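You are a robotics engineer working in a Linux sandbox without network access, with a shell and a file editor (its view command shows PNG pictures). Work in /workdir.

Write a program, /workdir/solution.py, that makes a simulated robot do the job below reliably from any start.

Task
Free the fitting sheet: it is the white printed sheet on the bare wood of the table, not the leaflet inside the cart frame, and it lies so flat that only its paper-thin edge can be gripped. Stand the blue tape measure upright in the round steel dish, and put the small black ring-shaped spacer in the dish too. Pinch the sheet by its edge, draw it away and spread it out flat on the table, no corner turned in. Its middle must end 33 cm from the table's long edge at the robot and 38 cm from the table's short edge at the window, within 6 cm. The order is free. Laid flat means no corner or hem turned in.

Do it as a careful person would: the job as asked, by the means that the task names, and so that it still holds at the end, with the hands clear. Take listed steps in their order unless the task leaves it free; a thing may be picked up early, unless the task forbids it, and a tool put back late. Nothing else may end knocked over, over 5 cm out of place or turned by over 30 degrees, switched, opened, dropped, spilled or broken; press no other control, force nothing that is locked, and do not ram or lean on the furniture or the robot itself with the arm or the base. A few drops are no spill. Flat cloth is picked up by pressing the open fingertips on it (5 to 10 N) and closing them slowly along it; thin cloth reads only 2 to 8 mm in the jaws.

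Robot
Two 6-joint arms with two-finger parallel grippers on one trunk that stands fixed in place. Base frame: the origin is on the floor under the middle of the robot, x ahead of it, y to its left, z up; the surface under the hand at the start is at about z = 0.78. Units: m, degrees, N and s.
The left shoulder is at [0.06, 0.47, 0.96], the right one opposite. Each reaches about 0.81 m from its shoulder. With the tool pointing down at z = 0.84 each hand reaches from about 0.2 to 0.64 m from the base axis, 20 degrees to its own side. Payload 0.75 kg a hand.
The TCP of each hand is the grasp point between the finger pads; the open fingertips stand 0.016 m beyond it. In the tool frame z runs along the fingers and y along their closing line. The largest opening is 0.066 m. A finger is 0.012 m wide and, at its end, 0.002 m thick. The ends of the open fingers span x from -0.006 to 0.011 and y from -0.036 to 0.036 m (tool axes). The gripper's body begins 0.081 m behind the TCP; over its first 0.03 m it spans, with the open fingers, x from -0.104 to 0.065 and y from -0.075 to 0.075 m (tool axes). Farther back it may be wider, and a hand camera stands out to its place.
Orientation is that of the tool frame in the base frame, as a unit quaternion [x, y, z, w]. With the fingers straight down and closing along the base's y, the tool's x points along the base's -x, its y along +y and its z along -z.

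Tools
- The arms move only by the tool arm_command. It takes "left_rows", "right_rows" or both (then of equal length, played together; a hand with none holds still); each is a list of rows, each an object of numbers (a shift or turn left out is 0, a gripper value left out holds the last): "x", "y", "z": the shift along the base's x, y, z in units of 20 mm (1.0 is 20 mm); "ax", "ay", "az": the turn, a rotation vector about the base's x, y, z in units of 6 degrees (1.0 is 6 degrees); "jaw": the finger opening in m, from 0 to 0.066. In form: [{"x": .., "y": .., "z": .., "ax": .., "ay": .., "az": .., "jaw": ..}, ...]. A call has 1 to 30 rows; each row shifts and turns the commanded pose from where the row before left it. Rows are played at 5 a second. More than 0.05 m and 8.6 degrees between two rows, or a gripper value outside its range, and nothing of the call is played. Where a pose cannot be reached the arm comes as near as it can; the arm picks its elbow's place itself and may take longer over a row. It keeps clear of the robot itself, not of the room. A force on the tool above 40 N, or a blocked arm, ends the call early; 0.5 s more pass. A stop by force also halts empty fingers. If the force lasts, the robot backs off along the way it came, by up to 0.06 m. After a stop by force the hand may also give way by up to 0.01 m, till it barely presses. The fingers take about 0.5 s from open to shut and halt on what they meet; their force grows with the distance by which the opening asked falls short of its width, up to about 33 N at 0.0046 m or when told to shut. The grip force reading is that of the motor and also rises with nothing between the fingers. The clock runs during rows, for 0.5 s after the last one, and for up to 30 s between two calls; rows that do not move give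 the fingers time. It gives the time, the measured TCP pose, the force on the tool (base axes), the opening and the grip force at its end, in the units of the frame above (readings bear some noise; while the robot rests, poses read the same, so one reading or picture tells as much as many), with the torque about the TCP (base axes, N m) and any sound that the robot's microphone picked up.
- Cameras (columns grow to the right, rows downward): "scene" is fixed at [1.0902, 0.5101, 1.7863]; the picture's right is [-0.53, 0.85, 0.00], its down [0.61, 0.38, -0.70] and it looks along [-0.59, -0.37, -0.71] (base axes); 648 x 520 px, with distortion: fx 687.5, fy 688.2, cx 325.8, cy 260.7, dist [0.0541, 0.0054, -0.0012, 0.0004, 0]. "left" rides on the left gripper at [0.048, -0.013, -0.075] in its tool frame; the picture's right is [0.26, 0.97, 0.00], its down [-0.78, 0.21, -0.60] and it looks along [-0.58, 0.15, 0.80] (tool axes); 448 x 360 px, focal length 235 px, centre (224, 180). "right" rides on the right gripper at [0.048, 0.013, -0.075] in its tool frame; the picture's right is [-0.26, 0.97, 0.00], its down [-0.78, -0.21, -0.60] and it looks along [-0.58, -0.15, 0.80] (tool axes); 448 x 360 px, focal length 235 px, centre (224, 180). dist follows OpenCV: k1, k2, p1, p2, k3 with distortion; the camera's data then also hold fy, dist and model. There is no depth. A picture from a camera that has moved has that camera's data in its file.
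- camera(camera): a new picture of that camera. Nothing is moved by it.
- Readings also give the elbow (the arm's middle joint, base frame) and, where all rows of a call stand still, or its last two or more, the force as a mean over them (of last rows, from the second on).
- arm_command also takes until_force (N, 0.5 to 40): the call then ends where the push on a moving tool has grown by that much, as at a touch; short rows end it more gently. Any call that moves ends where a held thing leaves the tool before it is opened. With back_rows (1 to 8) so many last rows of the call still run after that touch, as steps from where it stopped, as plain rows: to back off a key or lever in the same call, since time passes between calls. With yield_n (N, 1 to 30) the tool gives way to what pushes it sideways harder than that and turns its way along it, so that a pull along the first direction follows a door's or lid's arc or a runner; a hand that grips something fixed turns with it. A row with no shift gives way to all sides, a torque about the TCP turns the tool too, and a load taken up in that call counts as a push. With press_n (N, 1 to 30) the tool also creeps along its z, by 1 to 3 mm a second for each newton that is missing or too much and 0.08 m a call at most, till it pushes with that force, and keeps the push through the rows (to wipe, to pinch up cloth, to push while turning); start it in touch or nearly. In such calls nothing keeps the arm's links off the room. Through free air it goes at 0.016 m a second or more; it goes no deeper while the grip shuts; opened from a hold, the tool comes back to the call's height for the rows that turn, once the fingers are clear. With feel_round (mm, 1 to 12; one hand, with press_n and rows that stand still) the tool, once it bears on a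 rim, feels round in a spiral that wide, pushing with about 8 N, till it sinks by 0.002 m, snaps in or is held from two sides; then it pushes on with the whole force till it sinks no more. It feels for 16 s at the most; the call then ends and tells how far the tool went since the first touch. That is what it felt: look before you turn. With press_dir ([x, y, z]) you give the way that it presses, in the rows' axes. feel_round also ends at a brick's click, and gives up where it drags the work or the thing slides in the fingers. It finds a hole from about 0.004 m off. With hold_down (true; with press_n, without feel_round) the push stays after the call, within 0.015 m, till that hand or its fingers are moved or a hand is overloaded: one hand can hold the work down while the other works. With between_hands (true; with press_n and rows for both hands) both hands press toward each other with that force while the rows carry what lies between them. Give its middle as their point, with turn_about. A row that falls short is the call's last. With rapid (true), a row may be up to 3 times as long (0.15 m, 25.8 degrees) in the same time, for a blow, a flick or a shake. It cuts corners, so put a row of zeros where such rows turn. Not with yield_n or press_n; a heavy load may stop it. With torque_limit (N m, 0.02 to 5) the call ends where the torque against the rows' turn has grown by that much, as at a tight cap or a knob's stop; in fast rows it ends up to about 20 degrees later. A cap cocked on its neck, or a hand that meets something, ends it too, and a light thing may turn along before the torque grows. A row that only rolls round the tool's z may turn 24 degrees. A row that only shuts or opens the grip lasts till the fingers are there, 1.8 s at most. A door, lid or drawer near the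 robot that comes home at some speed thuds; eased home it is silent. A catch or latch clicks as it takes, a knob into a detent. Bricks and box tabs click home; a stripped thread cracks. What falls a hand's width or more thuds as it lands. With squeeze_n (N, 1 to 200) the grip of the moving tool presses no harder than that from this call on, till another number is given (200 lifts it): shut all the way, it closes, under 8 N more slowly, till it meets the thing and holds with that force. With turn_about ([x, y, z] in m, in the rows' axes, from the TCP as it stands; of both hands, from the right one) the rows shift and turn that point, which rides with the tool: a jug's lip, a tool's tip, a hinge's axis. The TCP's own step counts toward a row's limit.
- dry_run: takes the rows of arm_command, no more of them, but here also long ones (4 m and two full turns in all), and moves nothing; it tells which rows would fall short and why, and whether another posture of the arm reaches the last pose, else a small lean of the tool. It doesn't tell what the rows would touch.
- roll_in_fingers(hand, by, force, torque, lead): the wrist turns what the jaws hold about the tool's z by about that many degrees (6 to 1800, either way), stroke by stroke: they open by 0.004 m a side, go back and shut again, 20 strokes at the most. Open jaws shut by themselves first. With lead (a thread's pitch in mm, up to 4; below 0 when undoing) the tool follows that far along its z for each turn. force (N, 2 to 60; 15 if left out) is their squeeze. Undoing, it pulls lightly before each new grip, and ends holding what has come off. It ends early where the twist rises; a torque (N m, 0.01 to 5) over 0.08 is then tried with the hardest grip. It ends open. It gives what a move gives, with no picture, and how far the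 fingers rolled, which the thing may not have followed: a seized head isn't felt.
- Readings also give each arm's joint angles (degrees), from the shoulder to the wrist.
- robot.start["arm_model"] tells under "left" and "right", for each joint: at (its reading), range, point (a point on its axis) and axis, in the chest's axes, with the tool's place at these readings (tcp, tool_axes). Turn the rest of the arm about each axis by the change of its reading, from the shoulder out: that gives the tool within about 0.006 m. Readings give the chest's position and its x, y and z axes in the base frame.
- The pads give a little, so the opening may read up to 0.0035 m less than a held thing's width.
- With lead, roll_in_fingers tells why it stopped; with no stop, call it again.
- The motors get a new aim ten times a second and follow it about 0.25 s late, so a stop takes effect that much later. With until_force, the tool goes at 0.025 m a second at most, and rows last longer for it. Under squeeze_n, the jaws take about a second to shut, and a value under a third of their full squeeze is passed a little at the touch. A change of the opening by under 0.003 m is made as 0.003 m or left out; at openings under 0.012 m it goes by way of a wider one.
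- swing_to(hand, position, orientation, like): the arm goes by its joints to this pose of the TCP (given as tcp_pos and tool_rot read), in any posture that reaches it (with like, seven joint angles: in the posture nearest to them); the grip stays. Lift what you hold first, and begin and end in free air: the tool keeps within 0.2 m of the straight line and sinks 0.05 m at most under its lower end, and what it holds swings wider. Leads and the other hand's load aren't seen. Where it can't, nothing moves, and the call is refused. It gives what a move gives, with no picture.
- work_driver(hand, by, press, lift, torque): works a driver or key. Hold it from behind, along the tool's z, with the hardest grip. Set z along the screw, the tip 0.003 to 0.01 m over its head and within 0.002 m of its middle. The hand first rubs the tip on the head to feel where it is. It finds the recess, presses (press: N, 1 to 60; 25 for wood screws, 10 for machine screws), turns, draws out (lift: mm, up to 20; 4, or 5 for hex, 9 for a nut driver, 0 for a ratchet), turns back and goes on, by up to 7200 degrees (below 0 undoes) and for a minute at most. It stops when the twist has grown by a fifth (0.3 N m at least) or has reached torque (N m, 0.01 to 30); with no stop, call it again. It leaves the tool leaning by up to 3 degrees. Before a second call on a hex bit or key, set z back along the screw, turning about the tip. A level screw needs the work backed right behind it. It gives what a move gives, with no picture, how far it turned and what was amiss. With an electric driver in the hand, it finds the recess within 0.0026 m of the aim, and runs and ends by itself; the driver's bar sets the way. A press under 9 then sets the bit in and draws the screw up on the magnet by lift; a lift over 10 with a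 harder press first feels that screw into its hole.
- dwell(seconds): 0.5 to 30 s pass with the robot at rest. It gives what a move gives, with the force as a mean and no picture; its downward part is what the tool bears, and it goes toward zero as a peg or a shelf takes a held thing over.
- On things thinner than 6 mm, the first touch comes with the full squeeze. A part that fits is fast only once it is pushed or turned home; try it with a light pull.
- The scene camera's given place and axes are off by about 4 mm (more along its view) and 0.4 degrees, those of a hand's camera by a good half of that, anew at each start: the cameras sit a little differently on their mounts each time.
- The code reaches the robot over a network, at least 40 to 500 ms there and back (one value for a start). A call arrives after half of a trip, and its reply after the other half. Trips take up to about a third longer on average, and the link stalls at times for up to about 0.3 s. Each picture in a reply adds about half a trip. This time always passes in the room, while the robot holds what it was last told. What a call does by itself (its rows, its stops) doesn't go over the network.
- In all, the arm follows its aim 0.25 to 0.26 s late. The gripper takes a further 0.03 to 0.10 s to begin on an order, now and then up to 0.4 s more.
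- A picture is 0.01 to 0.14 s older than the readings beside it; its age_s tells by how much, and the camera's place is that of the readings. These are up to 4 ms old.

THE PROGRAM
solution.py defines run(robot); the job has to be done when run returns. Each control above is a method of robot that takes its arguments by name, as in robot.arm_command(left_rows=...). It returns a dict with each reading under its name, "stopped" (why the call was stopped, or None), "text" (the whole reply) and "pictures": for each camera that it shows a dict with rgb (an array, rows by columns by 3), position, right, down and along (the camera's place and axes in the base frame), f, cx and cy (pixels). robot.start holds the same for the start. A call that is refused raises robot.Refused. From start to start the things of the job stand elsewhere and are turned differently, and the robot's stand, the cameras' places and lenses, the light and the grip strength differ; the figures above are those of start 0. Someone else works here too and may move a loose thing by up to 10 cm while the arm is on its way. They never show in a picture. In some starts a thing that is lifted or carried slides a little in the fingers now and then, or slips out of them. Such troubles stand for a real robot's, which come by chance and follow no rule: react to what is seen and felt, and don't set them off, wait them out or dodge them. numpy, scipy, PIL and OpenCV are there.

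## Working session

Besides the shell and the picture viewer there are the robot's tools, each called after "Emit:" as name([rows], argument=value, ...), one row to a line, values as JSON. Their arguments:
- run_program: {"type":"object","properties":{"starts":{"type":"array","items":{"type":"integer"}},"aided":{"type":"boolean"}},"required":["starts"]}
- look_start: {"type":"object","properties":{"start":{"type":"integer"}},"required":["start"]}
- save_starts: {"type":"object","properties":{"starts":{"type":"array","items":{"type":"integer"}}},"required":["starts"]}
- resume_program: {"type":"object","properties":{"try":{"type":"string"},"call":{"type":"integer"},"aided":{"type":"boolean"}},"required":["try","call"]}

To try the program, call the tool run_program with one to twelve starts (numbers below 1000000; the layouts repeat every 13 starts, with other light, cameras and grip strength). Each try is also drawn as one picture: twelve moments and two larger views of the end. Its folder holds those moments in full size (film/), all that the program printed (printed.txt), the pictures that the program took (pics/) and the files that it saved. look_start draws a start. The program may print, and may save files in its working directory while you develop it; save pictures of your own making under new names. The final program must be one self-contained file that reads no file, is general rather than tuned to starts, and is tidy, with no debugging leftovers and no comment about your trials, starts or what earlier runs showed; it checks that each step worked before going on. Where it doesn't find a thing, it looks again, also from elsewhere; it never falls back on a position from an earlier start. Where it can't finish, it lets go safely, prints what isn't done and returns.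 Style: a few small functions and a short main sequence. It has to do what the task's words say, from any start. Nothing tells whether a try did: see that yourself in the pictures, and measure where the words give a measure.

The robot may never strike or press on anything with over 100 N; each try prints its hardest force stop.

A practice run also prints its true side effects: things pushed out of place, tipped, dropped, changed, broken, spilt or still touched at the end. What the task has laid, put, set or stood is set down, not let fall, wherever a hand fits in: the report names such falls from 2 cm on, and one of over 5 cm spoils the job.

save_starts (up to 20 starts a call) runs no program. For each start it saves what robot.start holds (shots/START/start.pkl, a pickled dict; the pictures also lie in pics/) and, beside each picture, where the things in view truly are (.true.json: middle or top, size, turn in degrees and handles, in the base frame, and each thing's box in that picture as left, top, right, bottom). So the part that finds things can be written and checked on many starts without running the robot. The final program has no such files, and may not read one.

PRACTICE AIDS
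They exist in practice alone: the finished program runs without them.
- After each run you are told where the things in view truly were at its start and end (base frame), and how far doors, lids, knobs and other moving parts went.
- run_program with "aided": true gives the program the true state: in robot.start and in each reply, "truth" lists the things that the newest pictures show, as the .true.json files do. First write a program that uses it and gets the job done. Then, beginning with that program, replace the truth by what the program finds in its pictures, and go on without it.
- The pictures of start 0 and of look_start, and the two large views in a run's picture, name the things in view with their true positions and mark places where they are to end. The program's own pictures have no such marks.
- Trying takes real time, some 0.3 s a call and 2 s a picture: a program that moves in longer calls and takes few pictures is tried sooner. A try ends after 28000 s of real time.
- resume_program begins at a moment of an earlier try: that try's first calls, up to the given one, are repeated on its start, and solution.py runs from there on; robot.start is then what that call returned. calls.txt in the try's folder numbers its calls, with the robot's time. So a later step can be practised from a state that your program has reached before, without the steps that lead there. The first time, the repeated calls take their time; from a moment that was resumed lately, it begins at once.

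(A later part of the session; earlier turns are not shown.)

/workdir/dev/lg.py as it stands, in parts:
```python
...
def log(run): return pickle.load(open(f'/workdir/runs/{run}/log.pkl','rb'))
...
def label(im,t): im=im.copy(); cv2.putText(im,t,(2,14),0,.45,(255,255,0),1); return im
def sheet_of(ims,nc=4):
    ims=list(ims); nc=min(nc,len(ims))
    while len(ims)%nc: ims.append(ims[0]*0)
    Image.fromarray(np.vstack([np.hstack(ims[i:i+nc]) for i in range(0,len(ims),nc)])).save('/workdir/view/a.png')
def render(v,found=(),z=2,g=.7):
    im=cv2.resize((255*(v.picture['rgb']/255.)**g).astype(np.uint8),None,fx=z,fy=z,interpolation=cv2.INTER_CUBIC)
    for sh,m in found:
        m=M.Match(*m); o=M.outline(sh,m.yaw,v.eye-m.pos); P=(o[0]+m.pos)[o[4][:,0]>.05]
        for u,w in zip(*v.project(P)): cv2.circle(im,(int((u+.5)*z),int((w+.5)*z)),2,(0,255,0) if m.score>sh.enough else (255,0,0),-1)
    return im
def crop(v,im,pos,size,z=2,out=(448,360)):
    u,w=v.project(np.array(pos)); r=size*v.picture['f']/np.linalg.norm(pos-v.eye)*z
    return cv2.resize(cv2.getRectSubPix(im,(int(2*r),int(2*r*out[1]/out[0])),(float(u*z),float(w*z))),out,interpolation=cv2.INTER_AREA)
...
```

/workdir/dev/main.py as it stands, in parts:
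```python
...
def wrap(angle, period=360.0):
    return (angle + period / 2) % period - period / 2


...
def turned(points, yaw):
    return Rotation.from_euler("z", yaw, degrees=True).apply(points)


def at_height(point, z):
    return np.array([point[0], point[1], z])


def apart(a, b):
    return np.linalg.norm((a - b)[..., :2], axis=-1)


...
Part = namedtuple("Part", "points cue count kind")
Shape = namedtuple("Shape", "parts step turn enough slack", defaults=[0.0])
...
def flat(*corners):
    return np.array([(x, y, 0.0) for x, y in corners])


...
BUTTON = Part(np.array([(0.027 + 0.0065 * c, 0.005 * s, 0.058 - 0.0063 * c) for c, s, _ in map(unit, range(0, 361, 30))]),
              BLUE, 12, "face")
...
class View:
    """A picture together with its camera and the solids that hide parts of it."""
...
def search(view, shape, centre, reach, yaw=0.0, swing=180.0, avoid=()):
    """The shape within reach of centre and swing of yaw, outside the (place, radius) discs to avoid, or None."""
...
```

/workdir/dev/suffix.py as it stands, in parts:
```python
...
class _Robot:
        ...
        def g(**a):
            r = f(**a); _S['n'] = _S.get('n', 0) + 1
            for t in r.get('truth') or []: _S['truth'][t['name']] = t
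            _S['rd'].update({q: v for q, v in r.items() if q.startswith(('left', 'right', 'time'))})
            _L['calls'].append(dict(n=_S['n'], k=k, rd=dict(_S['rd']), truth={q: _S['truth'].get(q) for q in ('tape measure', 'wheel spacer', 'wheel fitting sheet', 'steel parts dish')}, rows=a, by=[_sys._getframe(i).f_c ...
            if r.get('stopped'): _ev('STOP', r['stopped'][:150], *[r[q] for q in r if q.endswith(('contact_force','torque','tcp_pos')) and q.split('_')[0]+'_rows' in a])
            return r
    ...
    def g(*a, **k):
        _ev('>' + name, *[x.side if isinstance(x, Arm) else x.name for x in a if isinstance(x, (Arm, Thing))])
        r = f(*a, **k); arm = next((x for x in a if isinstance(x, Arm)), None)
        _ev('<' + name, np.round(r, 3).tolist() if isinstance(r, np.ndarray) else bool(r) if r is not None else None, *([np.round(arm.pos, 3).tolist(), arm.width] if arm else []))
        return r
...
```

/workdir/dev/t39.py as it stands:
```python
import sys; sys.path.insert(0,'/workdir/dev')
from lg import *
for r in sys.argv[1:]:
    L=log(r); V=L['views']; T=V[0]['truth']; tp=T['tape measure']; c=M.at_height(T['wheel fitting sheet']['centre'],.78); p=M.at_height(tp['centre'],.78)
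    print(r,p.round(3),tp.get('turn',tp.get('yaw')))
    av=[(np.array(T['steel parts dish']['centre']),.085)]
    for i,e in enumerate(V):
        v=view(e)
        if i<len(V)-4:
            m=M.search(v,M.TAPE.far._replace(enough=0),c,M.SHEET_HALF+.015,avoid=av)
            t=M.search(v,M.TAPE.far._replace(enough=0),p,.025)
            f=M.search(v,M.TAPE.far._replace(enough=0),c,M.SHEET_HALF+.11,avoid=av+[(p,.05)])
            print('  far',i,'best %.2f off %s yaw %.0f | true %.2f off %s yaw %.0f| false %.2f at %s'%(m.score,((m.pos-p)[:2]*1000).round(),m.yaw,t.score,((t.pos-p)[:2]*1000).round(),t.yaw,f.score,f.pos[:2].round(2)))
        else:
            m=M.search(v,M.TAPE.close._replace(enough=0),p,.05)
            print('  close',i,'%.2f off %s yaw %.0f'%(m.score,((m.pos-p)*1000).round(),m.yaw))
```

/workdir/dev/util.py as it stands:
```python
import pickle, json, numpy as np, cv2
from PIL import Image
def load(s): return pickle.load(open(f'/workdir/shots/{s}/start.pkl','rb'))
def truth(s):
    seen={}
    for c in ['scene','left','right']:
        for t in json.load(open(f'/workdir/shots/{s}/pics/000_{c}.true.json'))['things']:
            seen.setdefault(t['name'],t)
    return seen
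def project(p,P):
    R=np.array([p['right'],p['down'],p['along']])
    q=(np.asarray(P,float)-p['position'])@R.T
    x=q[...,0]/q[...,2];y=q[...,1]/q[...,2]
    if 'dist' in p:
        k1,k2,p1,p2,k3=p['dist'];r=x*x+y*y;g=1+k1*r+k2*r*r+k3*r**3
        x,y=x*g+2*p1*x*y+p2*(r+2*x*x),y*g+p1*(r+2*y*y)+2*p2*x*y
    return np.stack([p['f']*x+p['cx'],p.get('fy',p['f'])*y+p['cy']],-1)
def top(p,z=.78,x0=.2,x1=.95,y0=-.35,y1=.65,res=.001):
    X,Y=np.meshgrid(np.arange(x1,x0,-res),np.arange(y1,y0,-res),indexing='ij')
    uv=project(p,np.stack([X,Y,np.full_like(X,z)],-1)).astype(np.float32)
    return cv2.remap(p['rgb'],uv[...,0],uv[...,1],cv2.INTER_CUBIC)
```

```bash
cd /workdir && sed -i 's/enough=0)/enough=-1)/g' dev/t39.py && (python3 dev/t39.py 086_start2012 086_start114 086_start23 > /tmp/a.txt & python3 dev/t39.py 086_start36 086_start49 086_start62 > /tmp/b.txt; wait; cat /tmp/a.txt /tmp/b.txt)
```

```text
086_start2012 [0.307 0.281 0.78 ] 45.0
  far 0 best 0.52 off [ 18. -29.] yaw -128 | true 0.52 off [ 18. -28.] yaw -128| false 0.55 at [0.49 0.4 ]
  far 1 best 0.71 off [-20. -23.] yaw 48 | true 0.70 off [-20. -22.] yaw 48| false 0.65 at [0.38 0.32]
  far 2 best 0.45 off [108.  59.] yaw 50 | true 0.00 off [-34. -34.] yaw -194| false 0.55 at [0.43 0.36]
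  far 3 best 0.61 off [44. 65.] yaw 7 | true 0.68 off [-24. -20.] yaw 48| false 0.61 at [0.35 0.35]
  close 4 0.76 off [-15.   1.   1.] yaw 45
  close 5 0.74 off [-22.  -1.   5.] yaw 48
  close 6 0.76 off [-5. -7. 15.] yaw -140
  close 7 0.77 off [ -8. -15.  13.] yaw -138
086_start114 [0.307 0.281 0.78 ] 45.0
  far 0 best 0.58 off [ 17. -21.] yaw 96 | true 0.60 off [ 16. -19.] yaw 97| false 0.55 at [0.47 0.44]
  far 1 best 0.72 off [-22. -14.] yaw 52 | true 0.69 off [-22. -13.] yaw 46| false 0.63 at [0.38 0.33]
  far 2 best 0.53 off [ 225. -263.] yaw -47 | true 0.00 off [-34. -34.] yaw -194| false 0.58 at [0.43 0.38]
  far 3 best 0.59 off [60. 62.] yaw 12 | true 0.66 off [-23. -12.] yaw 48| false 0.64 at [0.35 0.35]
  close 4 0.79 off [-25.  -0.   3.] yaw 50
  close 5 0.77 off [-29.  -1.   1.] yaw 47
  close 6 0.77 off [ 6. -7. 15.] yaw 42
  close 7 0.79 off [  2. -14.  14.] yaw 42
086_start23 [0.307 0.281 0.78 ] 45.0
  far 0 best 0.62 off [-18.  -3.] yaw 46 | true 0.62 off [-17.  -3.] yaw 48| false 0.62 at [0.35 0.36]
  far 1 best 0.59 off [68. 45.] yaw 3 | true 0.63 off [-22. -20.] yaw 49| false 0.60 at [0.38 0.33]
  far 2 best 0.50 off [106.  61.] yaw 51 | true 0.25 off [ 29. -24.] yaw 164| false 0.55 at [0.41 0.36]
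  far 3 best 0.65 off [44. 53.] yaw -3 | true 0.69 off [-24. -18.] yaw 52| false 0.66 at [0.35 0.33]
  close 4 0.75 off [-17.   3.  -4.] yaw 47
  close 5 0.74 off [-21.   3.  -7.] yaw 47
  close 6 0.74 off [ -4. -11.  11.] yaw 40
  close 7 0.76 off [ -4. -14.  15.] yaw 40
086_start36 [0.307 0.281 0.78 ] 45.0
  far 0 best 0.63 off [-10.   1.] yaw 55 | true 0.63 off [-10.   1.] yaw 55| false 0.57 at [0.38 0.36]
  far 1 best 0.60 off [52. 45.] yaw 3 | true 0.59 off [-20. -18.] yaw -127| false 0.60 at [0.36 0.33]
  far 2 best 0.47 off [108.  62.] yaw 46 | true 0.00 off [-34. -34.] yaw -194| false 0.53 at [0.41 0.37]
  far 3 best 0.71 off [-20. -15.] yaw 51 | true 0.68 off [-21. -15.] yaw 52| false 0.61 at [0.35 0.34]
  close 4 0.77 off [-15.  10.  -6.] yaw 47
  close 5 0.75 off [-24.   2.   8.] yaw 48
  close 6 0.76 off [  0. -13.  11.] yaw -132
  close 7 0.78 off [ -2. -15.  15.] yaw 40
086_start49 [0.307 0.281 0.78 ] 45.0
  far 0 best 0.45 off [ 201. -254.] yaw -107 | true 0.42 off [-21.  -9.] yaw 112| false 0.61 at [ 0.59 -0.04]
  far 1 best 0.58 off [68. 45.] yaw 6 | true 0.55 off [-26. -20.] yaw 50| false 0.61 at [0.39 0.36]
  far 2 best 0.52 off [103.  72.] yaw 29 | true 0.00 off [-34. -34.] yaw -194| false 0.53 at [0.42 0.37]
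  far 3 best 0.67 off [24. 53.] yaw -1 | true 0.59 off [-25. -16.] yaw 42| false 0.67 at [0.33 0.33]
  close 4 0.74 off [-17.   8.  -5.] yaw 46
  close 5 0.76 off [-24.   3.   5.] yaw 49
  close 6 0.69 off [ -4. -12.   6.] yaw -142
  close 7 0.69 off [ -4. -14.  15.] yaw -141
086_start62 [0.307 0.281 0.78 ] 45.0
  far 0 best 0.60 off [-1. -6.] yaw 50 | true 0.61 off [-1. -6.] yaw 50| false 0.60 at [ 0.25 -0.05]
  far 1 best 0.56 off [46. 45.] yaw 2 | true 0.55 off [-24. -16.] yaw -134| false 0.60 at [0.39 0.36]
  far 2 best 0.45 off [106.  64.] yaw 49 | true 0.21 off [ 32. -27.] yaw 8| false 0.53 at [0.43 0.37]
  far 3 best 0.65 off [20. 55.] yaw -3 | true 0.60 off [-24. -15.] yaw -127| false 0.65 at [0.33 0.34]
  close 4 0.77 off [-18.   6.  -3.] yaw 46
  close 5 0.75 off [-24.   4.   2.] yaw 47
  close 6 0.74 off [-1. -8. 14.] yaw -139
  close 7 0.72 off [ -3. -13.  14.] yaw -139
```

```bash
cd /workdir && python3 dev/lg.py 086_start2012:0:11
```

```text
(no output)
```

View /workdir/view/a.png

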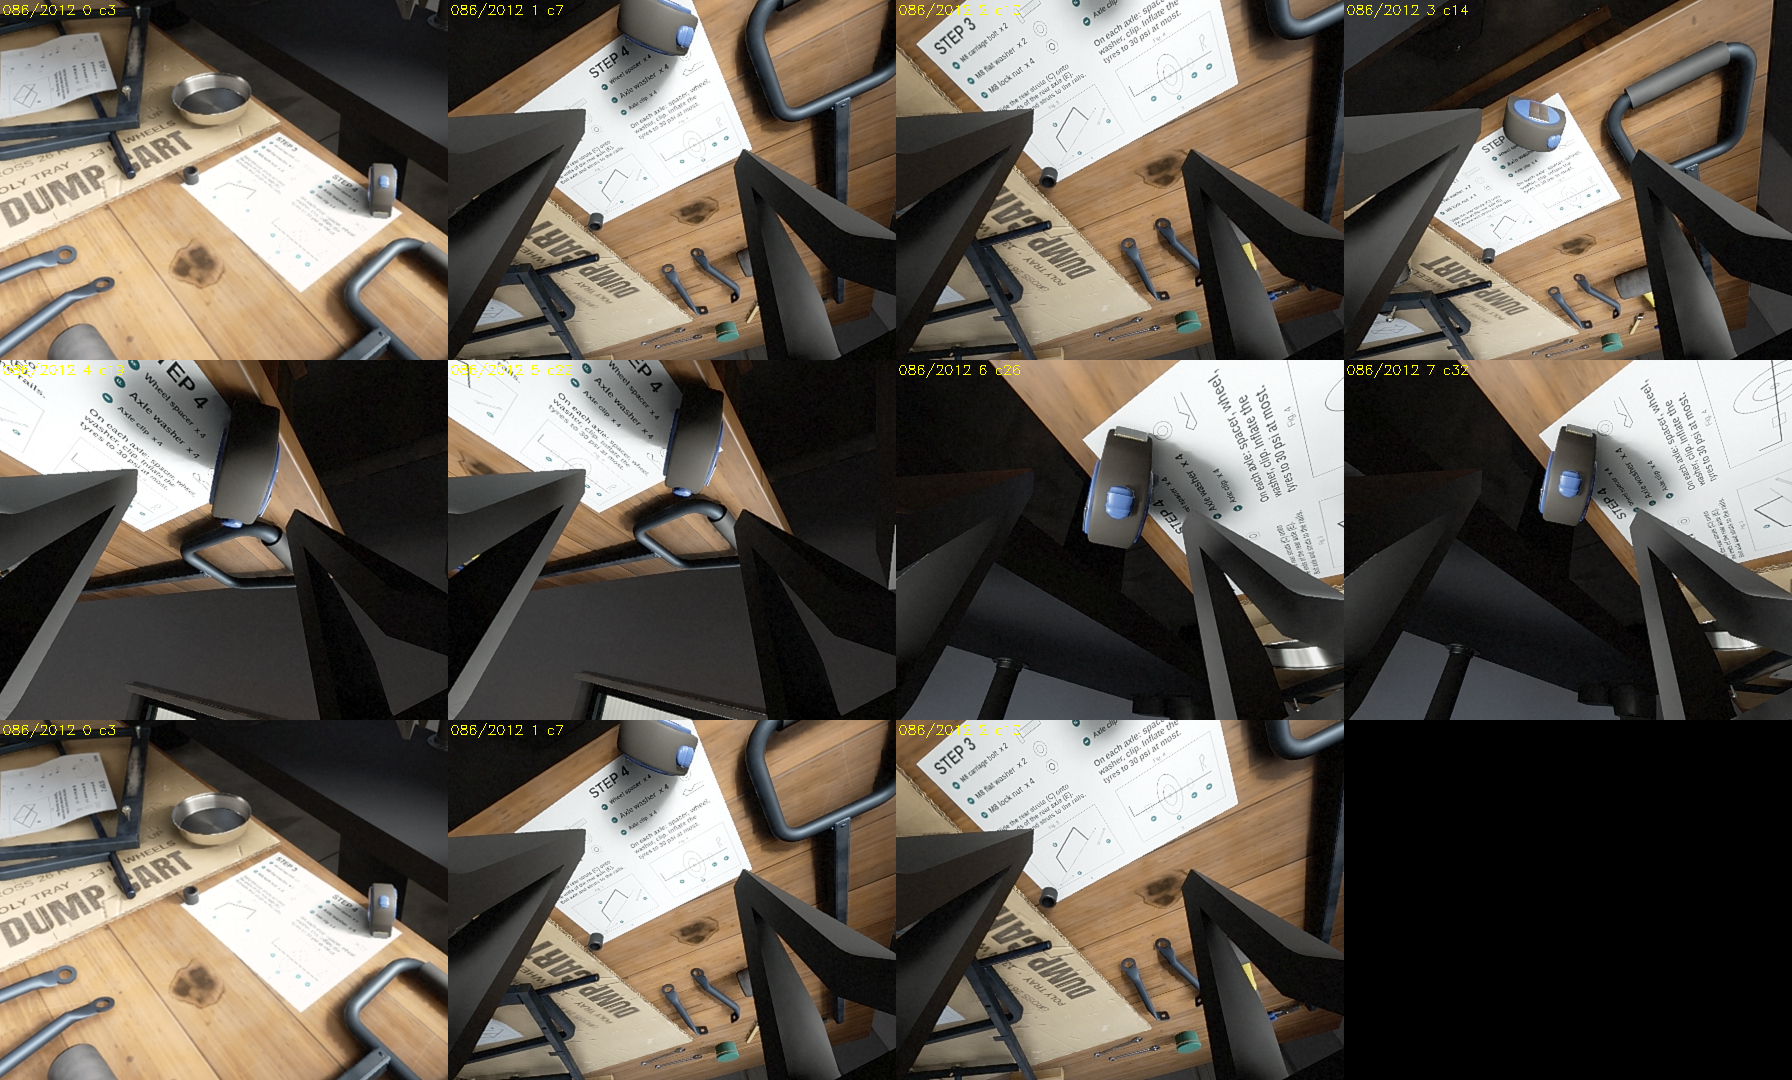

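```bash
cd /workdir && ls shots | wc -l; ls shots | head -100 | tr '\n' ' '; echo; ls shots/$(ls shots | head -1) shots/$(ls shots | head -1)/pics; cat dev/data.py; ls runs | cut -d_ -f1 | uniq -c | tail -30; du -sh runs; df -h . | tail -1
```

```text
80
0 1 10 11 12 13 14 15 16 17 18 19 2 20 21 22 23 24 25 26 27 28 29 3 30 31 32 33 34 35 36 37 38 39 4 40 41 42 43 44 45 46 47 48 49 5 50 51 52 53 54 55 56 57 58 59 6 60 61 62 63 64 65 66 67 68 69 7 70 71 72 73 74 75 76 77 78 79 8 9 
shots/0:
pics
start.pkl

shots/0/pics:
000_left.json
000_left.png
000_left.true.json
000_right.json
000_right.png
000_right.true.json
000_scene.json
000_scene.png
000_scene.true.json
import sys, glob; sys.path.insert(0,'/workdir/dev')
from util import load, truth, pickle, np, cv2, Image
import sight; from sight import *
def mkview(cam,pic,rd):
    hid=[]
    if cam!='scene':
        R=Rotation.from_quat(rd[cam+'_tool_rot']); w=rd[cam+'_grip_width']
        hid=[R.apply((FINGER+[0,w/2,0])*[1,s,1])+rd[cam+'_tcp_pos'] for s in (1,-1)]
    return View(pic,hid)
def entries(pat='0[23][01]_*',shots=True):
    if shots:
        for s in range(80):
            d=load(s); yield f's{s}','scene',d['pictures']['scene'],truth(s),d,'start',None
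    for f in sorted(glob.glob(f'/workdir/runs/{pat}/log.pkl')):
        for i,e in enumerate(pickle.load(open(f,'rb'))):
            if len(e)>4: yield f.split('/')[-2].replace('_start','/')+f':{i}',e[0],e[1],{t['name']:t for t in e[2]},e[3],e[4],e[5]
def draw(v,shape,m,col=(0,255,0),im=None,z=2):
    if im is None:
        im=(255*(v.picture['rgb']/255.)**.7).astype(np.uint8); im[(v.free==0)&(np.indices(v.free.shape).sum(0)%4==0)]=(255,0,0); im=cv2.resize(im,None,fx=z,fy=z)
    P=outline(shape,m.yaw,v.eye-m.pos)[0]+m.pos
    for u,w in zip(*v.project(P)): cv2.circle(im,(int((u+.5)*z),int((w+.5)*z)),2,col,-1)
    return im
def crop(v,im,pos,size,z=2,out=240):
    u,w=v.project(pos); r=int(size*v.picture['f']/np.linalg.norm(pos-v.eye)*z)
    return cv2.resize(cv2.getRectSubPix(im,(2*r,2*r),(float(u*z),float(w*z))),(out,out),interpolation=cv2.INTER_AREA)
def sheet_of(ims,nc=8):
    ims=list(ims)
    while len(ims)%nc: ims.append(ims[0]*0)
    Image.fromarray(np.vstack([np.hstack(ims[i:i+nc]) for i in range(0,len(ims),nc)])).save('/workdir/view/a.png')
def wrap(a,p=360): return (a+p/2)%p-p/2
def label(im,t): im=im.copy(); cv2.putText(im,t,(2,14),0,.45,(255,255,0),1); return im
      1 057
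      1 058
      1 059
      1 060
      6 061
      2 062
      1 063
      1 064
      1 065
      1 066
      1 067
      1 068
      7 069
      1 070
      5 071
      5 072
      6 073
      1 074
      1 075
      1 076
      8 077
      1 078
      1 079
      1 080
      6 081
      6 082
      8 083
      8 084
      8 085
      6 086
7.2G	runs
/dev/vda        252G  9.0G   73G  11% /
```

```bash
cd /workdir && cat dev/util.py; cat > dev/t40.py <<'E'
import sys,glob; sys.path.insert(0,'/workdir/dev')
from lg import *
from util import load, truth
def blue(v):
    rgb=cv2.GaussianBlur(np.float32(v.picture['rgb']),(0,0),0.8)
    L=np.log(rgb+25)
    return np.minimum(L[...,2]-L[...,0],2*(L[...,2]-L[...,1]))
def hull(v,P):
    m=np.zeros(v.free.shape,np.uint8); cv2.fillConvexPoly(m,cv2.convexHull(np.int32(np.stack(v.project(P),-1))),1); return m
out=[]
for s in range(80):
    d=load(s); T=truth(s); v=M.View(d['pictures']['scene']); b=blue(v)
    tp=T.get('tape measure'); sh=T.get('wheel fitting sheet')
    if not tp or not sh: print(s,'hidden'); continue
    p=M.at_height(tp['centre'],.78); c=M.at_height(sh['centre'],.78)
    h=hull(v,p+M.turned(M.CASE,tp['turn'])); hd=cv2.dilate(h,np.ones((17,17)))
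    roi=hull(v,np.vstack([c+M.flat(*((M.SHEET_HALF+.13)*[[1,1],[-1,1],[-1,-1],[1,-1]]))+[0,0,z] for z in (0,.06)]))
    roi[hd>0]=0
    k=np.unravel_index(np.argmax(b*roi),b.shape)
    out.append((np.sort(b[hd>0])[-6],np.sort(b[roi>0])[-6],s,k,v.picture['rgb'][k]))
for o in sorted(out,key=lambda o:o[0])[:15]: print('%.2f %.2f'%o[:2],*o[2:])
print()
for o in sorted(out,key=lambda o:-o[1])[:15]: print('%.2f %.2f'%o[:2],*o[2:])
print()
for o in sorted(out,key=lambda o:o[0]-o[1])[:15]: print('%.2f %.2f'%o[:2],*o[2:])
E
python3 dev/t40.py
```

```text
import pickle, json, numpy as np, cv2
from PIL import Image
def load(s): return pickle.load(open(f'/workdir/shots/{s}/start.pkl','rb'))
def truth(s):
    seen={}
    for c in ['scene','left','right']:
        for t in json.load(open(f'/workdir/shots/{s}/pics/000_{c}.true.json'))['things']:
            seen.setdefault(t['name'],t)
    return seen
def project(p,P):
    R=np.array([p['right'],p['down'],p['along']])
    q=(np.asarray(P,float)-p['position'])@R.T
    x=q[...,0]/q[...,2];y=q[...,1]/q[...,2]
    if 'dist' in p:
        k1,k2,p1,p2,k3=p['dist'];r=x*x+y*y;g=1+k1*r+k2*r*r+k3*r**3
        x,y=x*g+2*p1*x*y+p2*(r+2*x*x),y*g+p1*(r+2*y*y)+2*p2*x*y
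    return np.stack([p['f']*x+p['cx'],p.get('fy',p['f'])*y+p['cy']],-1)
def top(p,z=.78,x0=.2,x1=.95,y0=-.35,y1=.65,res=.001):
    X,Y=np.meshgrid(np.arange(x1,x0,-res),np.arange(y1,y0,-res),indexing='ij')
    uv=project(p,np.stack([X,Y,np.full_like(X,z)],-1)).astype(np.float32)
    return cv2.remap(p['rgb'],uv[...,0],uv[...,1],cv2.INTER_CUBIC)Traceback (most recent call last):
  File "/workdir/dev/t40.py", line 16, in <module>
    h=hull(v,p+M.turned(M.CASE,tp['turn'])); hd=cv2.dilate(h,np.ones((17,17)))
                               ~~^^^^^^^^
KeyError: 'turn'
```

```bash
cd /workdir && sed -i "s/tp\['turn'\]/tp.get('turn',tp.get('yaw',0))/" dev/t40.py && python3 -c "
import sys; sys.path.insert(0,'dev')
from util import *
print(truth(10)['tape measure'])"; python3 dev/t40.py
```

```text
{'name': 'tape measure', 'centre': [0.307, 0.281, 0.814], 'size': [0.072, 0.032, 0.067], 'yaw': 45.0, 'tilt': 0, 'foot_top_z': [0.78, 0.847], 'box': [290, 194, 334, 234]}
0.31 0.18 30 (np.int64(361), np.int64(519)) [20 30 42]
0.31 0.33 71 (np.int64(406), np.int64(439)) [13 24 40]
0.31 0.28 49 (np.int64(309), np.int64(179)) [ 6  9 19]
0.37 0.29 31 (np.int64(451), np.int64(378)) [38 47 62]
0.39 0.44 4 (np.int64(376), np.int64(504)) [ 0  4 22]
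0.39 0.19 39 (np.int64(293), np.int64(212)) [22 25 34]
0.40 0.28 25 (np.int64(405), np.int64(322)) [30 36 52]
0.42 0.28 32 (np.int64(299), np.int64(177)) [11 15 29]
0.45 0.47 1 (np.int64(420), np.int64(238)) [17 27 46]
0.45 0.32 23 (np.int64(446), np.int64(348)) [ 76  90 116]
0.48 0.40 57 (np.int64(403), np.int64(233)) [ 9 19 32]
0.48 0.46 14 (np.int64(334), np.int64(203)) [ 8 18 37]
0.48 0.45 65 (np.int64(303), np.int64(188)) [ 0  5 19]
0.51 0.53 13 (np.int64(302), np.int64(193)) [ 2 16 36]
0.52 0.46 0 (np.int64(357), np.int64(205)) [ 0  8 25]

0.79 0.67 36 (np.int64(423), np.int64(273)) [ 8 25 58]
0.82 0.63 62 (np.int64(436), np.int64(356)) [10 25 53]
0.76 0.63 22 (np.int64(413), np.int64(234)) [ 0 10 31]
0.87 0.60 77 (np.int64(415), np.int64(238)) [ 1 10 29]
0.66 0.58 34 (np.int64(425), np.int64(245)) [ 4 16 34]
0.69 0.56 53 (np.int64(397), np.int64(311)) [23 40 65]
0.76 0.55 41 (np.int64(412), np.int64(238)) [ 8 19 39]
0.67 0.55 76 (np.int64(402), np.int64(298)) [ 0  0 16]
0.64 0.55 59 (np.int64(407), np.int64(287)) [ 8 18 39]
0.61 0.54 79 (np.int64(411), np.int64(268)) [12 29 52]
0.68 0.54 67 (np.int64(398), np.int64(288)) [ 5 16 40]
0.78 0.54 6 (np.int64(426), np.int64(296)) [ 4 14 32]
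0.51 0.53 13 (np.int64(302), np.int64(193)) [ 2 16 36]
0.71 0.53 8 (np.int64(438), np.int64(268)) [ 9 20 40]
0.66 0.53 46 (np.int64(414), np.int64(414)) [ 0  9 30]

0.39 0.44 4 (np.int64(376), np.int64(504)) [ 0  4 22]
0.51 0.53 13 (np.int64(302), np.int64(193)) [ 2 16 36]
0.45 0.47 1 (np.int64(420), np.int64(238)) [17 27 46]
0.31 0.33 71 (np.int64(406), np.int64(439)) [13 24 40]
0.48 0.46 14 (np.int64(334), np.int64(203)) [ 8 18 37]
0.48 0.45 65 (np.int64(303), np.int64(188)) [ 0  5 19]
0.31 0.28 49 (np.int64(309), np.int64(179)) [ 6  9 19]
0.53 0.48 78 (np.int64(304), np.int64(352)) [ 5 16 30]
0.52 0.46 0 (np.int64(357), np.int64(205)) [ 0  8 25]
0.61 0.54 79 (np.int64(411), np.int64(268)) [12 29 52]
0.48 0.40 57 (np.int64(403), np.int64(233)) [ 9 19 32]
0.66 0.58 34 (np.int64(425), np.int64(245)) [ 4 16 34]
0.37 0.29 31 (np.int64(451), np.int64(378)) [38 47 62]
0.64 0.55 59 (np.int64(407), np.int64(287)) [ 8 18 39]
0.60 0.50 68 (np.int64(402), np.int64(267)) [ 9 18 37]
```

```bash
cd /workdir && cat > dev/t40.py <<'E'
import sys,glob; sys.path.insert(0,'/workdir/dev')
from lg import *
from util import load, truth
def hull(v,P):
    m=np.zeros(v.free.shape,np.uint8); cv2.fillConvexPoly(m,cv2.convexHull(np.int32(np.stack(v.project(P),-1))),1); return m
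D=[]
for s in range(80):
    d=load(s); T=truth(s); v=M.View(d['pictures']['scene'])
    tp=T.get('tape measure'); sh=T.get('wheel fitting sheet')
    p=M.at_height(tp['centre'],.78); c=M.at_height(sh['centre'],.78)
    h=hull(v,p+M.turned(M.CASE,tp['yaw'])); hd=cv2.dilate(h,np.ones((17,17)))
    roi=hull(v,np.vstack([c+M.flat(*((M.SHEET_HALF+.13)*[[1,1],[-1,1],[-1,-1],[1,-1]]))+[0,0,z] for z in (0,.06)]))
    roi[hd>0]=0
    D.append((s,v,hd,roi))
for off in (60,100,200):
  for mode in ('min','r','lin'):
    out=[]
    for s,v,hd,roi in D:
        L=np.log(cv2.GaussianBlur(np.float32(v.picture['rgb']),(0,0),1.0)+off)
        b={'min':np.minimum(L[...,2]-L[...,0],2*(L[...,2]-L[...,1])),'r':L[...,2]-L[...,0],'lin':(L@[-.5,-1,1.5])}[mode]
        k=np.unravel_index(np.argmax(b*roi),b.shape)
        out.append((b[hd>0].max(),b[roi>0].max(),s,k,v.picture['rgb'][k]))
    a=np.array([o[:2] for o in out]); print(off,mode,'true min',np.sort(a[:,0])[:4].round(2),'false max',np.sort(a[:,1])[-4:].round(2),'ratio',np.sort(a[:,0]/a[:,1])[:8].round(2),[o[2] for o in sorted(out,key=lambda o:o[0]/o[1])[:6]])
ims=[]
for s in (49,71,30,31,4,39,25,32,23,36,62,1):
    _,v,hd,roi=D[s]; ims.append(label(crop(v,render(v,g=1),np.array(truth(s)['tape measure']['centre']),.16),str(s)))
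sheet_of(ims)
E
python3 dev/t40.py
```

```text
60 min true min [0.23 0.23 0.25 0.27] false max [0.39 0.39 0.43 0.45] ratio [0.83 0.85 1.06 1.19 1.2  1.22 1.24 1.24] [4, 71, 1, 31, 65, 34]
60 r true min [0.23 0.23 0.25 0.27] false max [0.39 0.43 0.44 0.45] ratio [0.83 0.85 1.   1.06 1.19 1.2  1.22 1.24] [4, 71, 13, 1, 31, 65]
60 lin true min [0.28 0.29 0.3  0.31] false max [0.43 0.44 0.47 0.49] ratio [0.9  0.93 1.1  1.24 1.25 1.29 1.3  1.31] [4, 71, 1, 13, 65, 31]
100 min true min [0.17 0.18 0.2  0.2 ] false max [0.3  0.3  0.34 0.35] ratio [0.78 0.8  1.1  1.11 1.14 1.15 1.17 1.17] [71, 4, 1, 23, 44, 31]
100 r true min [0.17 0.18 0.2  0.2 ] false max [0.3  0.34 0.35 0.36] ratio [0.78 0.8  1.02 1.1  1.11 1.14 1.15 1.17] [71, 4, 13, 1, 23, 44]
100 lin true min [0.21 0.23 0.24 0.24] false max [0.33 0.34 0.38 0.38] ratio [0.86 0.86 1.15 1.18 1.22 1.23 1.25 1.26] [71, 4, 1, 23, 44, 46]
200 min true min [0.11 0.12 0.13 0.13] false max [0.2  0.2  0.23 0.24] ratio [0.71 0.73 0.97 0.99 1.05 1.08 1.09 1.09] [71, 4, 23, 44, 10, 34]
200 r true min [0.11 0.12 0.13 0.13] false max [0.2  0.23 0.24 0.25] ratio [0.71 0.73 0.97 0.99 1.05 1.05 1.08 1.09] [71, 4, 23, 44, 10, 13]
200 lin true min [0.14 0.15 0.15 0.16] false max [0.22 0.23 0.25 0.26] ratio [0.78 0.79 1.03 1.05 1.13 1.15 1.15 1.16] [71, 4, 23, 44, 10, 46]
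```

View /workdir/view/a.png

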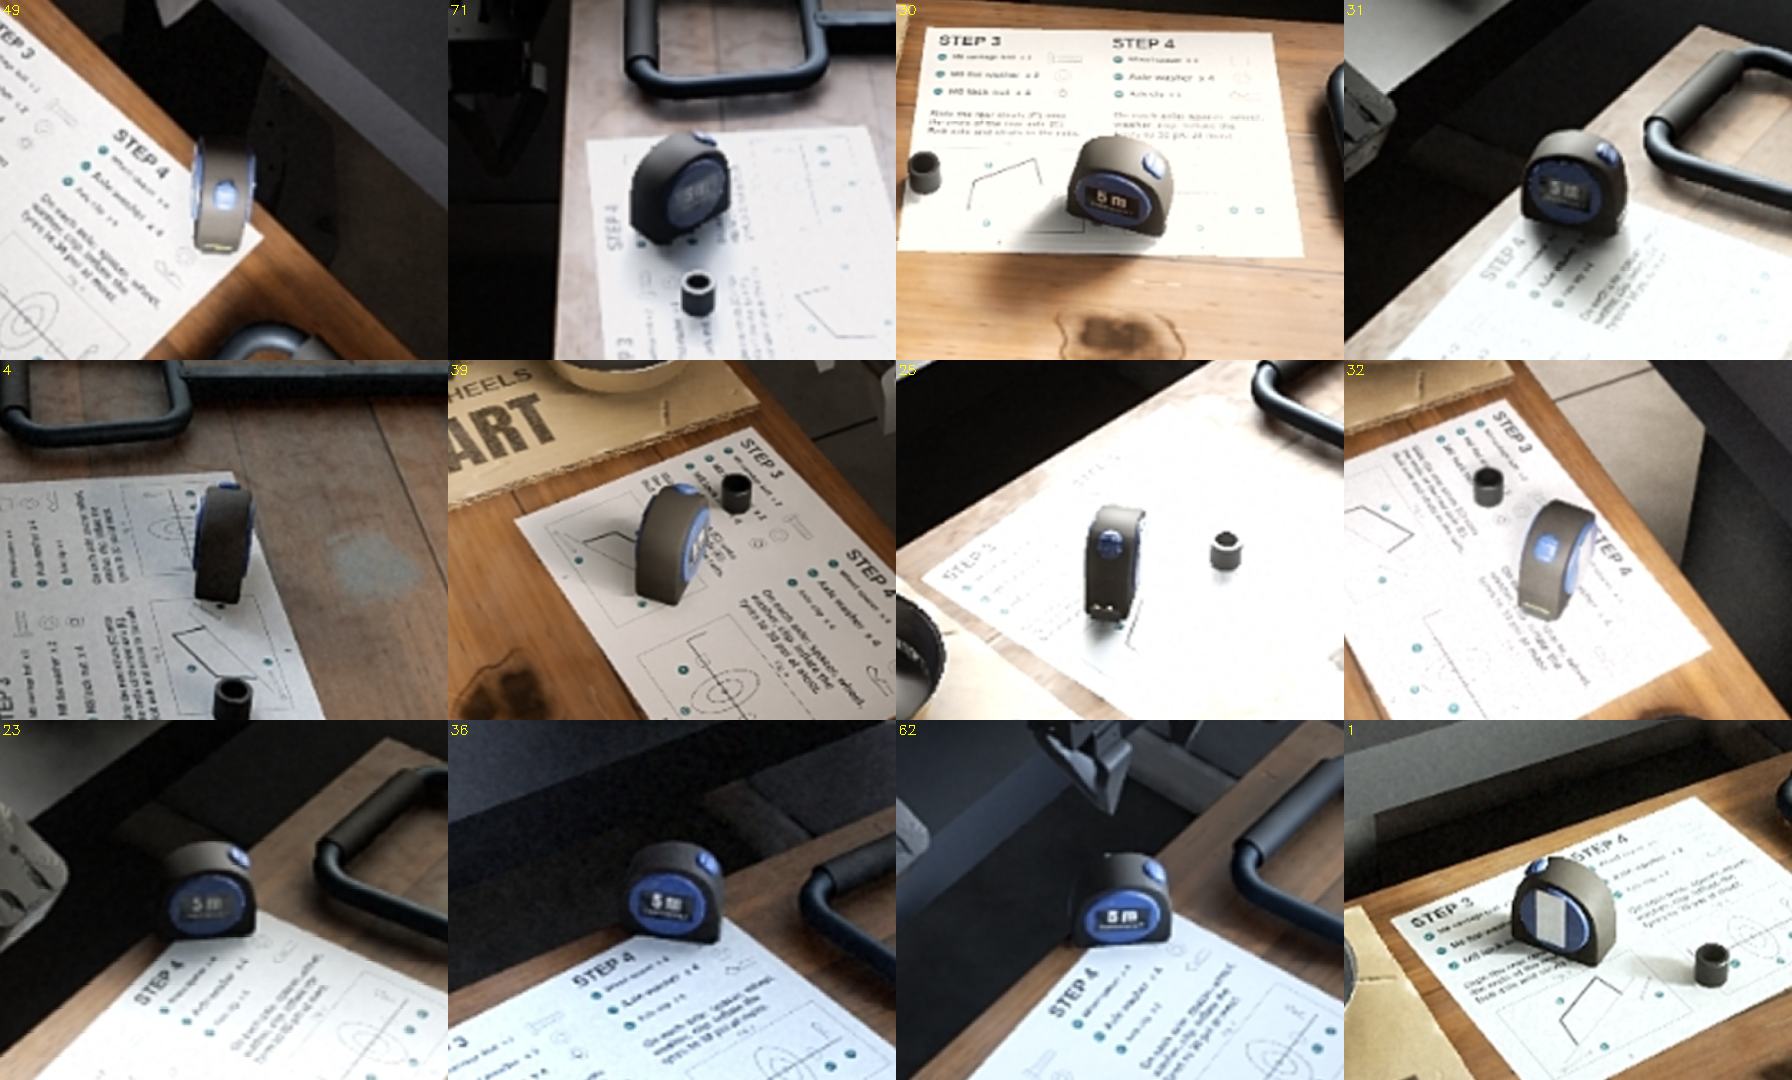

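```bash
cd /workdir && grep -n -E "tape|hover|grasp|STOP" runs/085_start2012/events.txt | head -90
```

```text
3:5 6 see 2 tape measure [0.325, 0.252] -128 0.52 
11:14 18 see 7 tape measure [0.325, 0.252] -128 0.52 
13:15 18 >hover left spacer
16:27 34 <hover True [0.485, 0.082, 0.86] 0.066
17:27 34 >grasp left spacer
20:33 41 <grasp True [0.505, 0.061, 0.814] 0.0214
26:50 64 see 14 tape measure [0.325, 0.252] -128 0.52 
28:51 64 >hover right spacer
31:61 78 <hover True [0.345, 0.046, 0.851] 0.066
32:61 78 >grasp right spacer
35:68 85 <grasp True [0.356, 0.067, 0.808] 0.0228
47:93 119 >stow tape measure
48:93 119 >drift_at_dish tape measure
53:100 128 see 26 tape measure [0.325, 0.252] -128 0.51 
54:100 128 >hover left tape measure
55:105 136 see 27 tape measure@close [0.302, 0.272, 0.794] 43 0.75 
56:111 142 see 28 tape measure@close [0.301, 0.273, 0.795] 38 0.76 
57:111 142 <hover True [0.335, 0.304, 0.906] 0.066
58:111 142 >grasp left tape measure
59:114 146 see 29 tape measure@close [0.303, 0.274, 0.793] 48 0.76 
60:117 149 see 30 tape measure@close [0.304, 0.278, 0.791] 46 0.74 
61:119 152 <grasp True [0.305, 0.28, 0.832] 0.0316
62:119 152 >pass_on left tape measure
63:122 156 STOP stopped in row 1 (left hand): the held thing left the tool; the commanded pose is now the measured one [0.3057, 0.2763, 0.8786] [-0.5, -0.9, 0.3] [0.07, -0.1, -0.02]
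66:127 162 see 32 tape measure [0.313, 0.267] 52 0.51 
67:127 162 >hover left tape measure
68:132 170 see 33 tape measure@close [0.297, 0.279, 0.792] -136 0.75 
69:136 174 see 34 tape measure@close [0.295, 0.28, 0.793] -144 0.77 
70:136 174 <hover True [0.331, 0.312, 0.907] 0.066
71:136 174 >grasp left tape measure
72:139 178 see 35 tape measure@close [0.292, 0.28, 0.788] -135 0.72 
73:141 180 see 36 tape measure@close [0.298, 0.29, 0.791] -142 0.72 
74:144 184 <grasp True [0.3, 0.292, 0.831] 0.032
75:144 184 >pass_on left tape measure
76:147 188 STOP stopped in row 1 (left hand): the held thing left the tool; the commanded pose is now the measured one [0.3021, 0.2871, 0.8778] [3.8, -2.2, 1.5] [0.1, 0.21, -0.08]
79:152 194 see 38 tape measure [0.308, 0.277] 47 0.53 
80:152 194 >hover left tape measure
81:157 204 see 39 tape measure@close [0.273, 0.303, 0.789] 54 0.61 
82:163 210 see 40 tape measure@close [0.274, 0.296, 0.784] 46 0.61 
83:163 210 <hover None [0.245, 0.265, 0.901] 0.066
84:166 216 see 41 tape measure [0.488, 0.401] 55 0.55 
85:166 216 >hover left tape measure
86:171 228 see 42 tape measure@close [0.476, 0.39, 0.765] 70 0.58 NO
87:171 228 <hover None [0.462, 0.364, 0.89] 0.066
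88:175 235 see 43 tape measure [0.597, -0.059] -98 0.56 
89:176 235 see 44 tape measure [0.295, 0.27] 42 0.51 
90:176 235 >hover left tape measure
91:181 251 see 45 tape measure@close [0.333, 0.321, 0.788] 46 0.57 NO
92:181 251 <hover None [0.261, 0.239, 0.891] 0.066
93:184 257 see 46 tape measure [0.488, 0.401] 56 0.54 
94:184 257 >hover left tape measure
95:189 268 see 47 tape measure@close [0.477, 0.39, 0.765] 69 0.58 NO
96:189 268 <hover None [0.463, 0.364, 0.889] 0.066
97:193 276 see 48 tape measure [0.597, -0.061] -95 0.57 
103:197 287 >seen_in_dish tape measure
106:199 288 see 50 tape measure@dish [0.375, -0.079] 70 0.42 NO
109:201 290 see 51 tape measure@dish [0.382, -0.071] 82 0.42 NO
111:203 293 see 52 tape measure [0.294, 0.27] 41 0.5 
```

```bash
cd /workdir && python3 dev/lg.py 085_start2012:38,39,40,42,45,33
```

```text
(no output)
```

View /workdir/view/a.png

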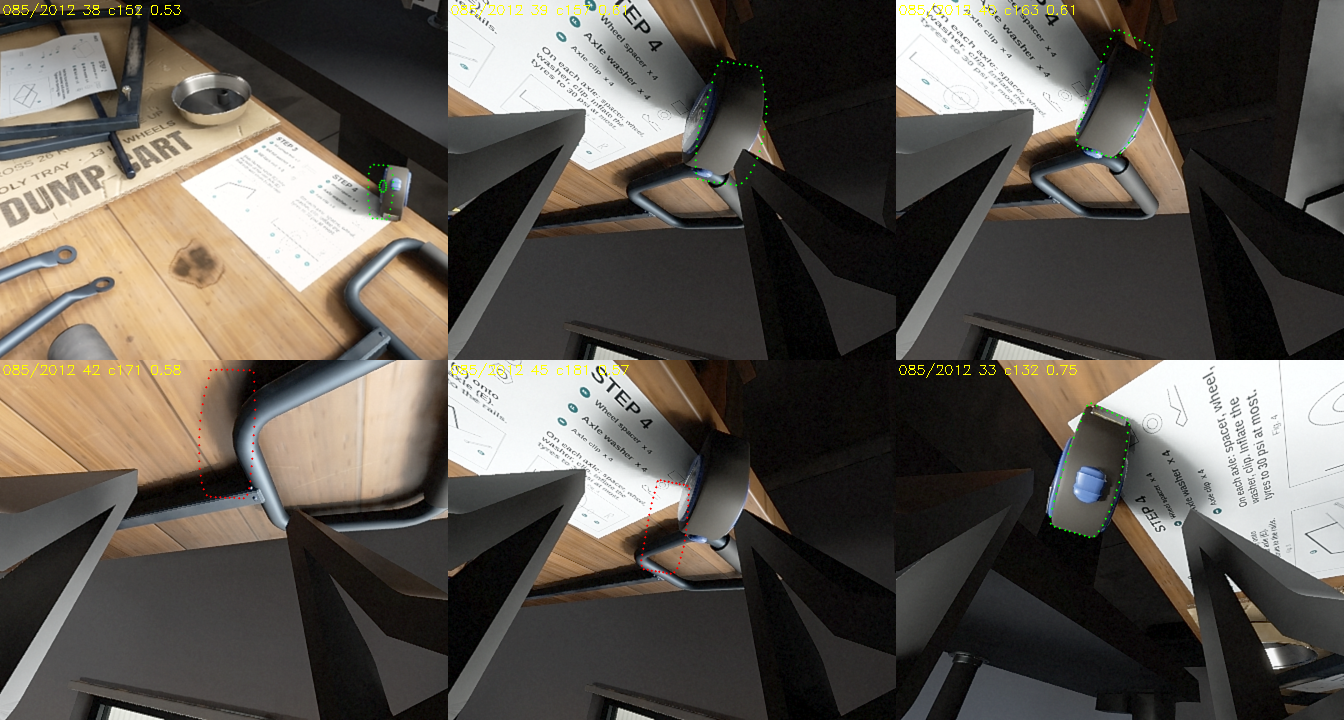

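```bash
cd /workdir && cat > dev/t41.py <<'E'
import sys,glob; sys.path.insert(0,'/workdir/dev')
from lg import *
from util import load, truth
from multiprocessing import Pool
cv2.setNumThreads(1)
P={}
def layers(self,sigma):
    rgb=np.float32(self.picture['rgb']); L=np.log(rgb+8)
    if P.get('off'):
        x=np.maximum(np.log(cv2.GaussianBlur(rgb,(0,0),.7)+P['off'])@np.float32(P['mix'])-P['cut'],0)
    else: x=L[...,0]*0
    return np.where(self.free[...,None],cv2.GaussianBlur(np.dstack([L,x]),(0,0),sigma),np.float32('nan'))
M.View.layers=layers
def far(gain,nd=24,ne=24,nb=12,npn=14):
    A=np.array([0,0,0,gain]) if gain else M.BLUE
    parts=[M.Part(M.CASE,-M.LIGHT,nd,'solid')]*(nd>0)+[M.Part(M.CASE,M.LIGHT,ne,'edge')]+[p._replace(cue=A,count=npn) for p in M.PANELS]+[M.BUTTON._replace(cue=A,count=nb)]
    return M.Shape(parts,.005,15,-1)
D=[]
for s in [s for s in range(80) if s%13==10]+[71,30,31,4,39,25,32,1,13,14,57,65,44,34,46,18,5,70]:
    D.append((f's{s}',load(s)['pictures']['scene'],(),truth(s)))
for r in '2012 114 23 36 49 62'.split():
    V=log('086_start'+r)['views']
    for i in ((0,1,3) if int(r)>100 else (1,3)): D.append((f'{r}:{i}',V[i]['picture'],V[i]['hiding'],V[0]['truth']))
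def one(a):
    k,p,sh=a; P.clear(); P.update(p); n,pic,hid,T=D[k]; v=M.View(pic,hid); shape=far(*sh)
    tp=T['tape measure']; c=M.at_height(T['wheel fitting sheet']['centre'],.78); p=M.at_height(tp['centre'],.78)
    if hid: p=p+[-.022,-.017,0]
    av=[(np.array(T['steel parts dish']['centre']),.085),(p,.045)]
    t=M.search(v,shape,p,.02); f=M.search(v,shape,c,M.SHEET_HALF+.11,avoid=av)
    return t.score,f.score,M.apart(t.pos,p),abs(M.wrap(t.yaw-tp['yaw'],180))
if __name__=='__main__':
    with Pool(2) as pool:
        for p,sh in eval(sys.argv[1]):
            R=np.array(pool.map(one,[(k,p,sh) for k in range(len(D))])); H=np.array([bool(d[2]) for d in D])
            print(p,sh)
            for h in (0,1):
                r=R[H==h]; nm=[d[0] for d in D if bool(d[2])==h]; g=r[:,0]-r[:,1]; o=np.argsort(g)[:5]
                print('  ','hand ' if h else 'scene','true min',np.sort(r[:,0])[:4].round(2),'false max',np.sort(r[:,1])[-4:].round(2),'gap',[(nm[i],round(float(g[i]),2)) for i in o],'mean gap %.3f'%g.mean(),'bad yaw',int((r[:,3]>20).sum()),flush=True)
E
time python3 dev/t41.py "[({},(0,)),(dict(off=25,mix=[-.5,-1,1.5],cut=.0),(2,)),(dict(off=25,mix=[-.5,-1,1.5],cut=.15),(3,)),(dict(off=25,mix=[-.5,-1,1.5],cut=.15),(3,12,24,20))]"
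```

```text
{} (0,)
   scene true min [0.42 0.52 0.6  0.61] false max [0.64 0.65 0.65 0.68] gap [('s49', -0.19), ('2012:0', -0.03), ('s57', -0.02), ('s18', -0.01), ('s23', -0.01)] mean gap 0.090 bad yaw 2
   hand  true min [0.55 0.56 0.59 0.59] false max [0.65 0.65 0.66 0.67] gap [('49:3', -0.08), ('62:3', -0.05), ('49:1', -0.05), ('62:1', -0.04), ('36:1', -0.01)] mean gap 0.011 bad yaw 0
{'off': 25, 'mix': [-0.5, -1, 1.5], 'cut': 0.0} (2,)
   scene true min [0.41 0.52 0.56 0.56] false max [0.64 0.65 0.65 0.68] gap [('s49', -0.18), ('s57', -0.06), ('s23', -0.05), ('s18', -0.03), ('2012:0', -0.03)] mean gap 0.063 bad yaw 1
   hand  true min [0.5  0.52 0.57 0.57] false max [0.64 0.65 0.66 0.67] gap [('49:3', -0.1), ('49:1', -0.08), ('62:1', -0.08), ('62:3', -0.07), ('114:3', -0.0)] mean gap -0.005 bad yaw 1
{'off': 25, 'mix': [-0.5, -1, 1.5], 'cut': 0.15} (3,)
   scene true min [0.41 0.52 0.53 0.54] false max [0.64 0.65 0.65 0.68] gap [('s49', -0.18), ('s30', -0.09), ('s57', -0.08), ('s23', -0.05), ('2012:0', -0.03)] mean gap 0.062 bad yaw 2
   hand  true min [0.5  0.52 0.56 0.59] false max [0.64 0.65 0.66 0.67] gap [('49:3', -0.11), ('49:1', -0.1), ('62:1', -0.07), ('62:3', -0.05), ('36:1', -0.0)] mean gap 0.002 bad yaw 1
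{'off': 25, 'mix': [-0.5, -1, 1.5], 'cut': 0.15} (3, 12, 24, 20)
   scene true min [0.44 0.53 0.58 0.6 ] false max [0.66 0.67 0.7  0.72] gap [('s49', -0.18), ('s30', -0.11), ('114:0', -0.05), ('s23', -0.03), ('s71', -0.0)] mean gap 0.062 bad yaw 3
   hand  true min [0.54 0.56 0.58 0.6 ] false max [0.64 0.65 0.65 0.67] gap [('49:3', -0.11), ('49:1', -0.07), ('62:1', -0.04), ('36:1', -0.01), ('62:3', 0.01)] mean gap 0.040 bad yaw 0
real	3m51.872s
user	7m19.930s
sys	0m3.782s
```

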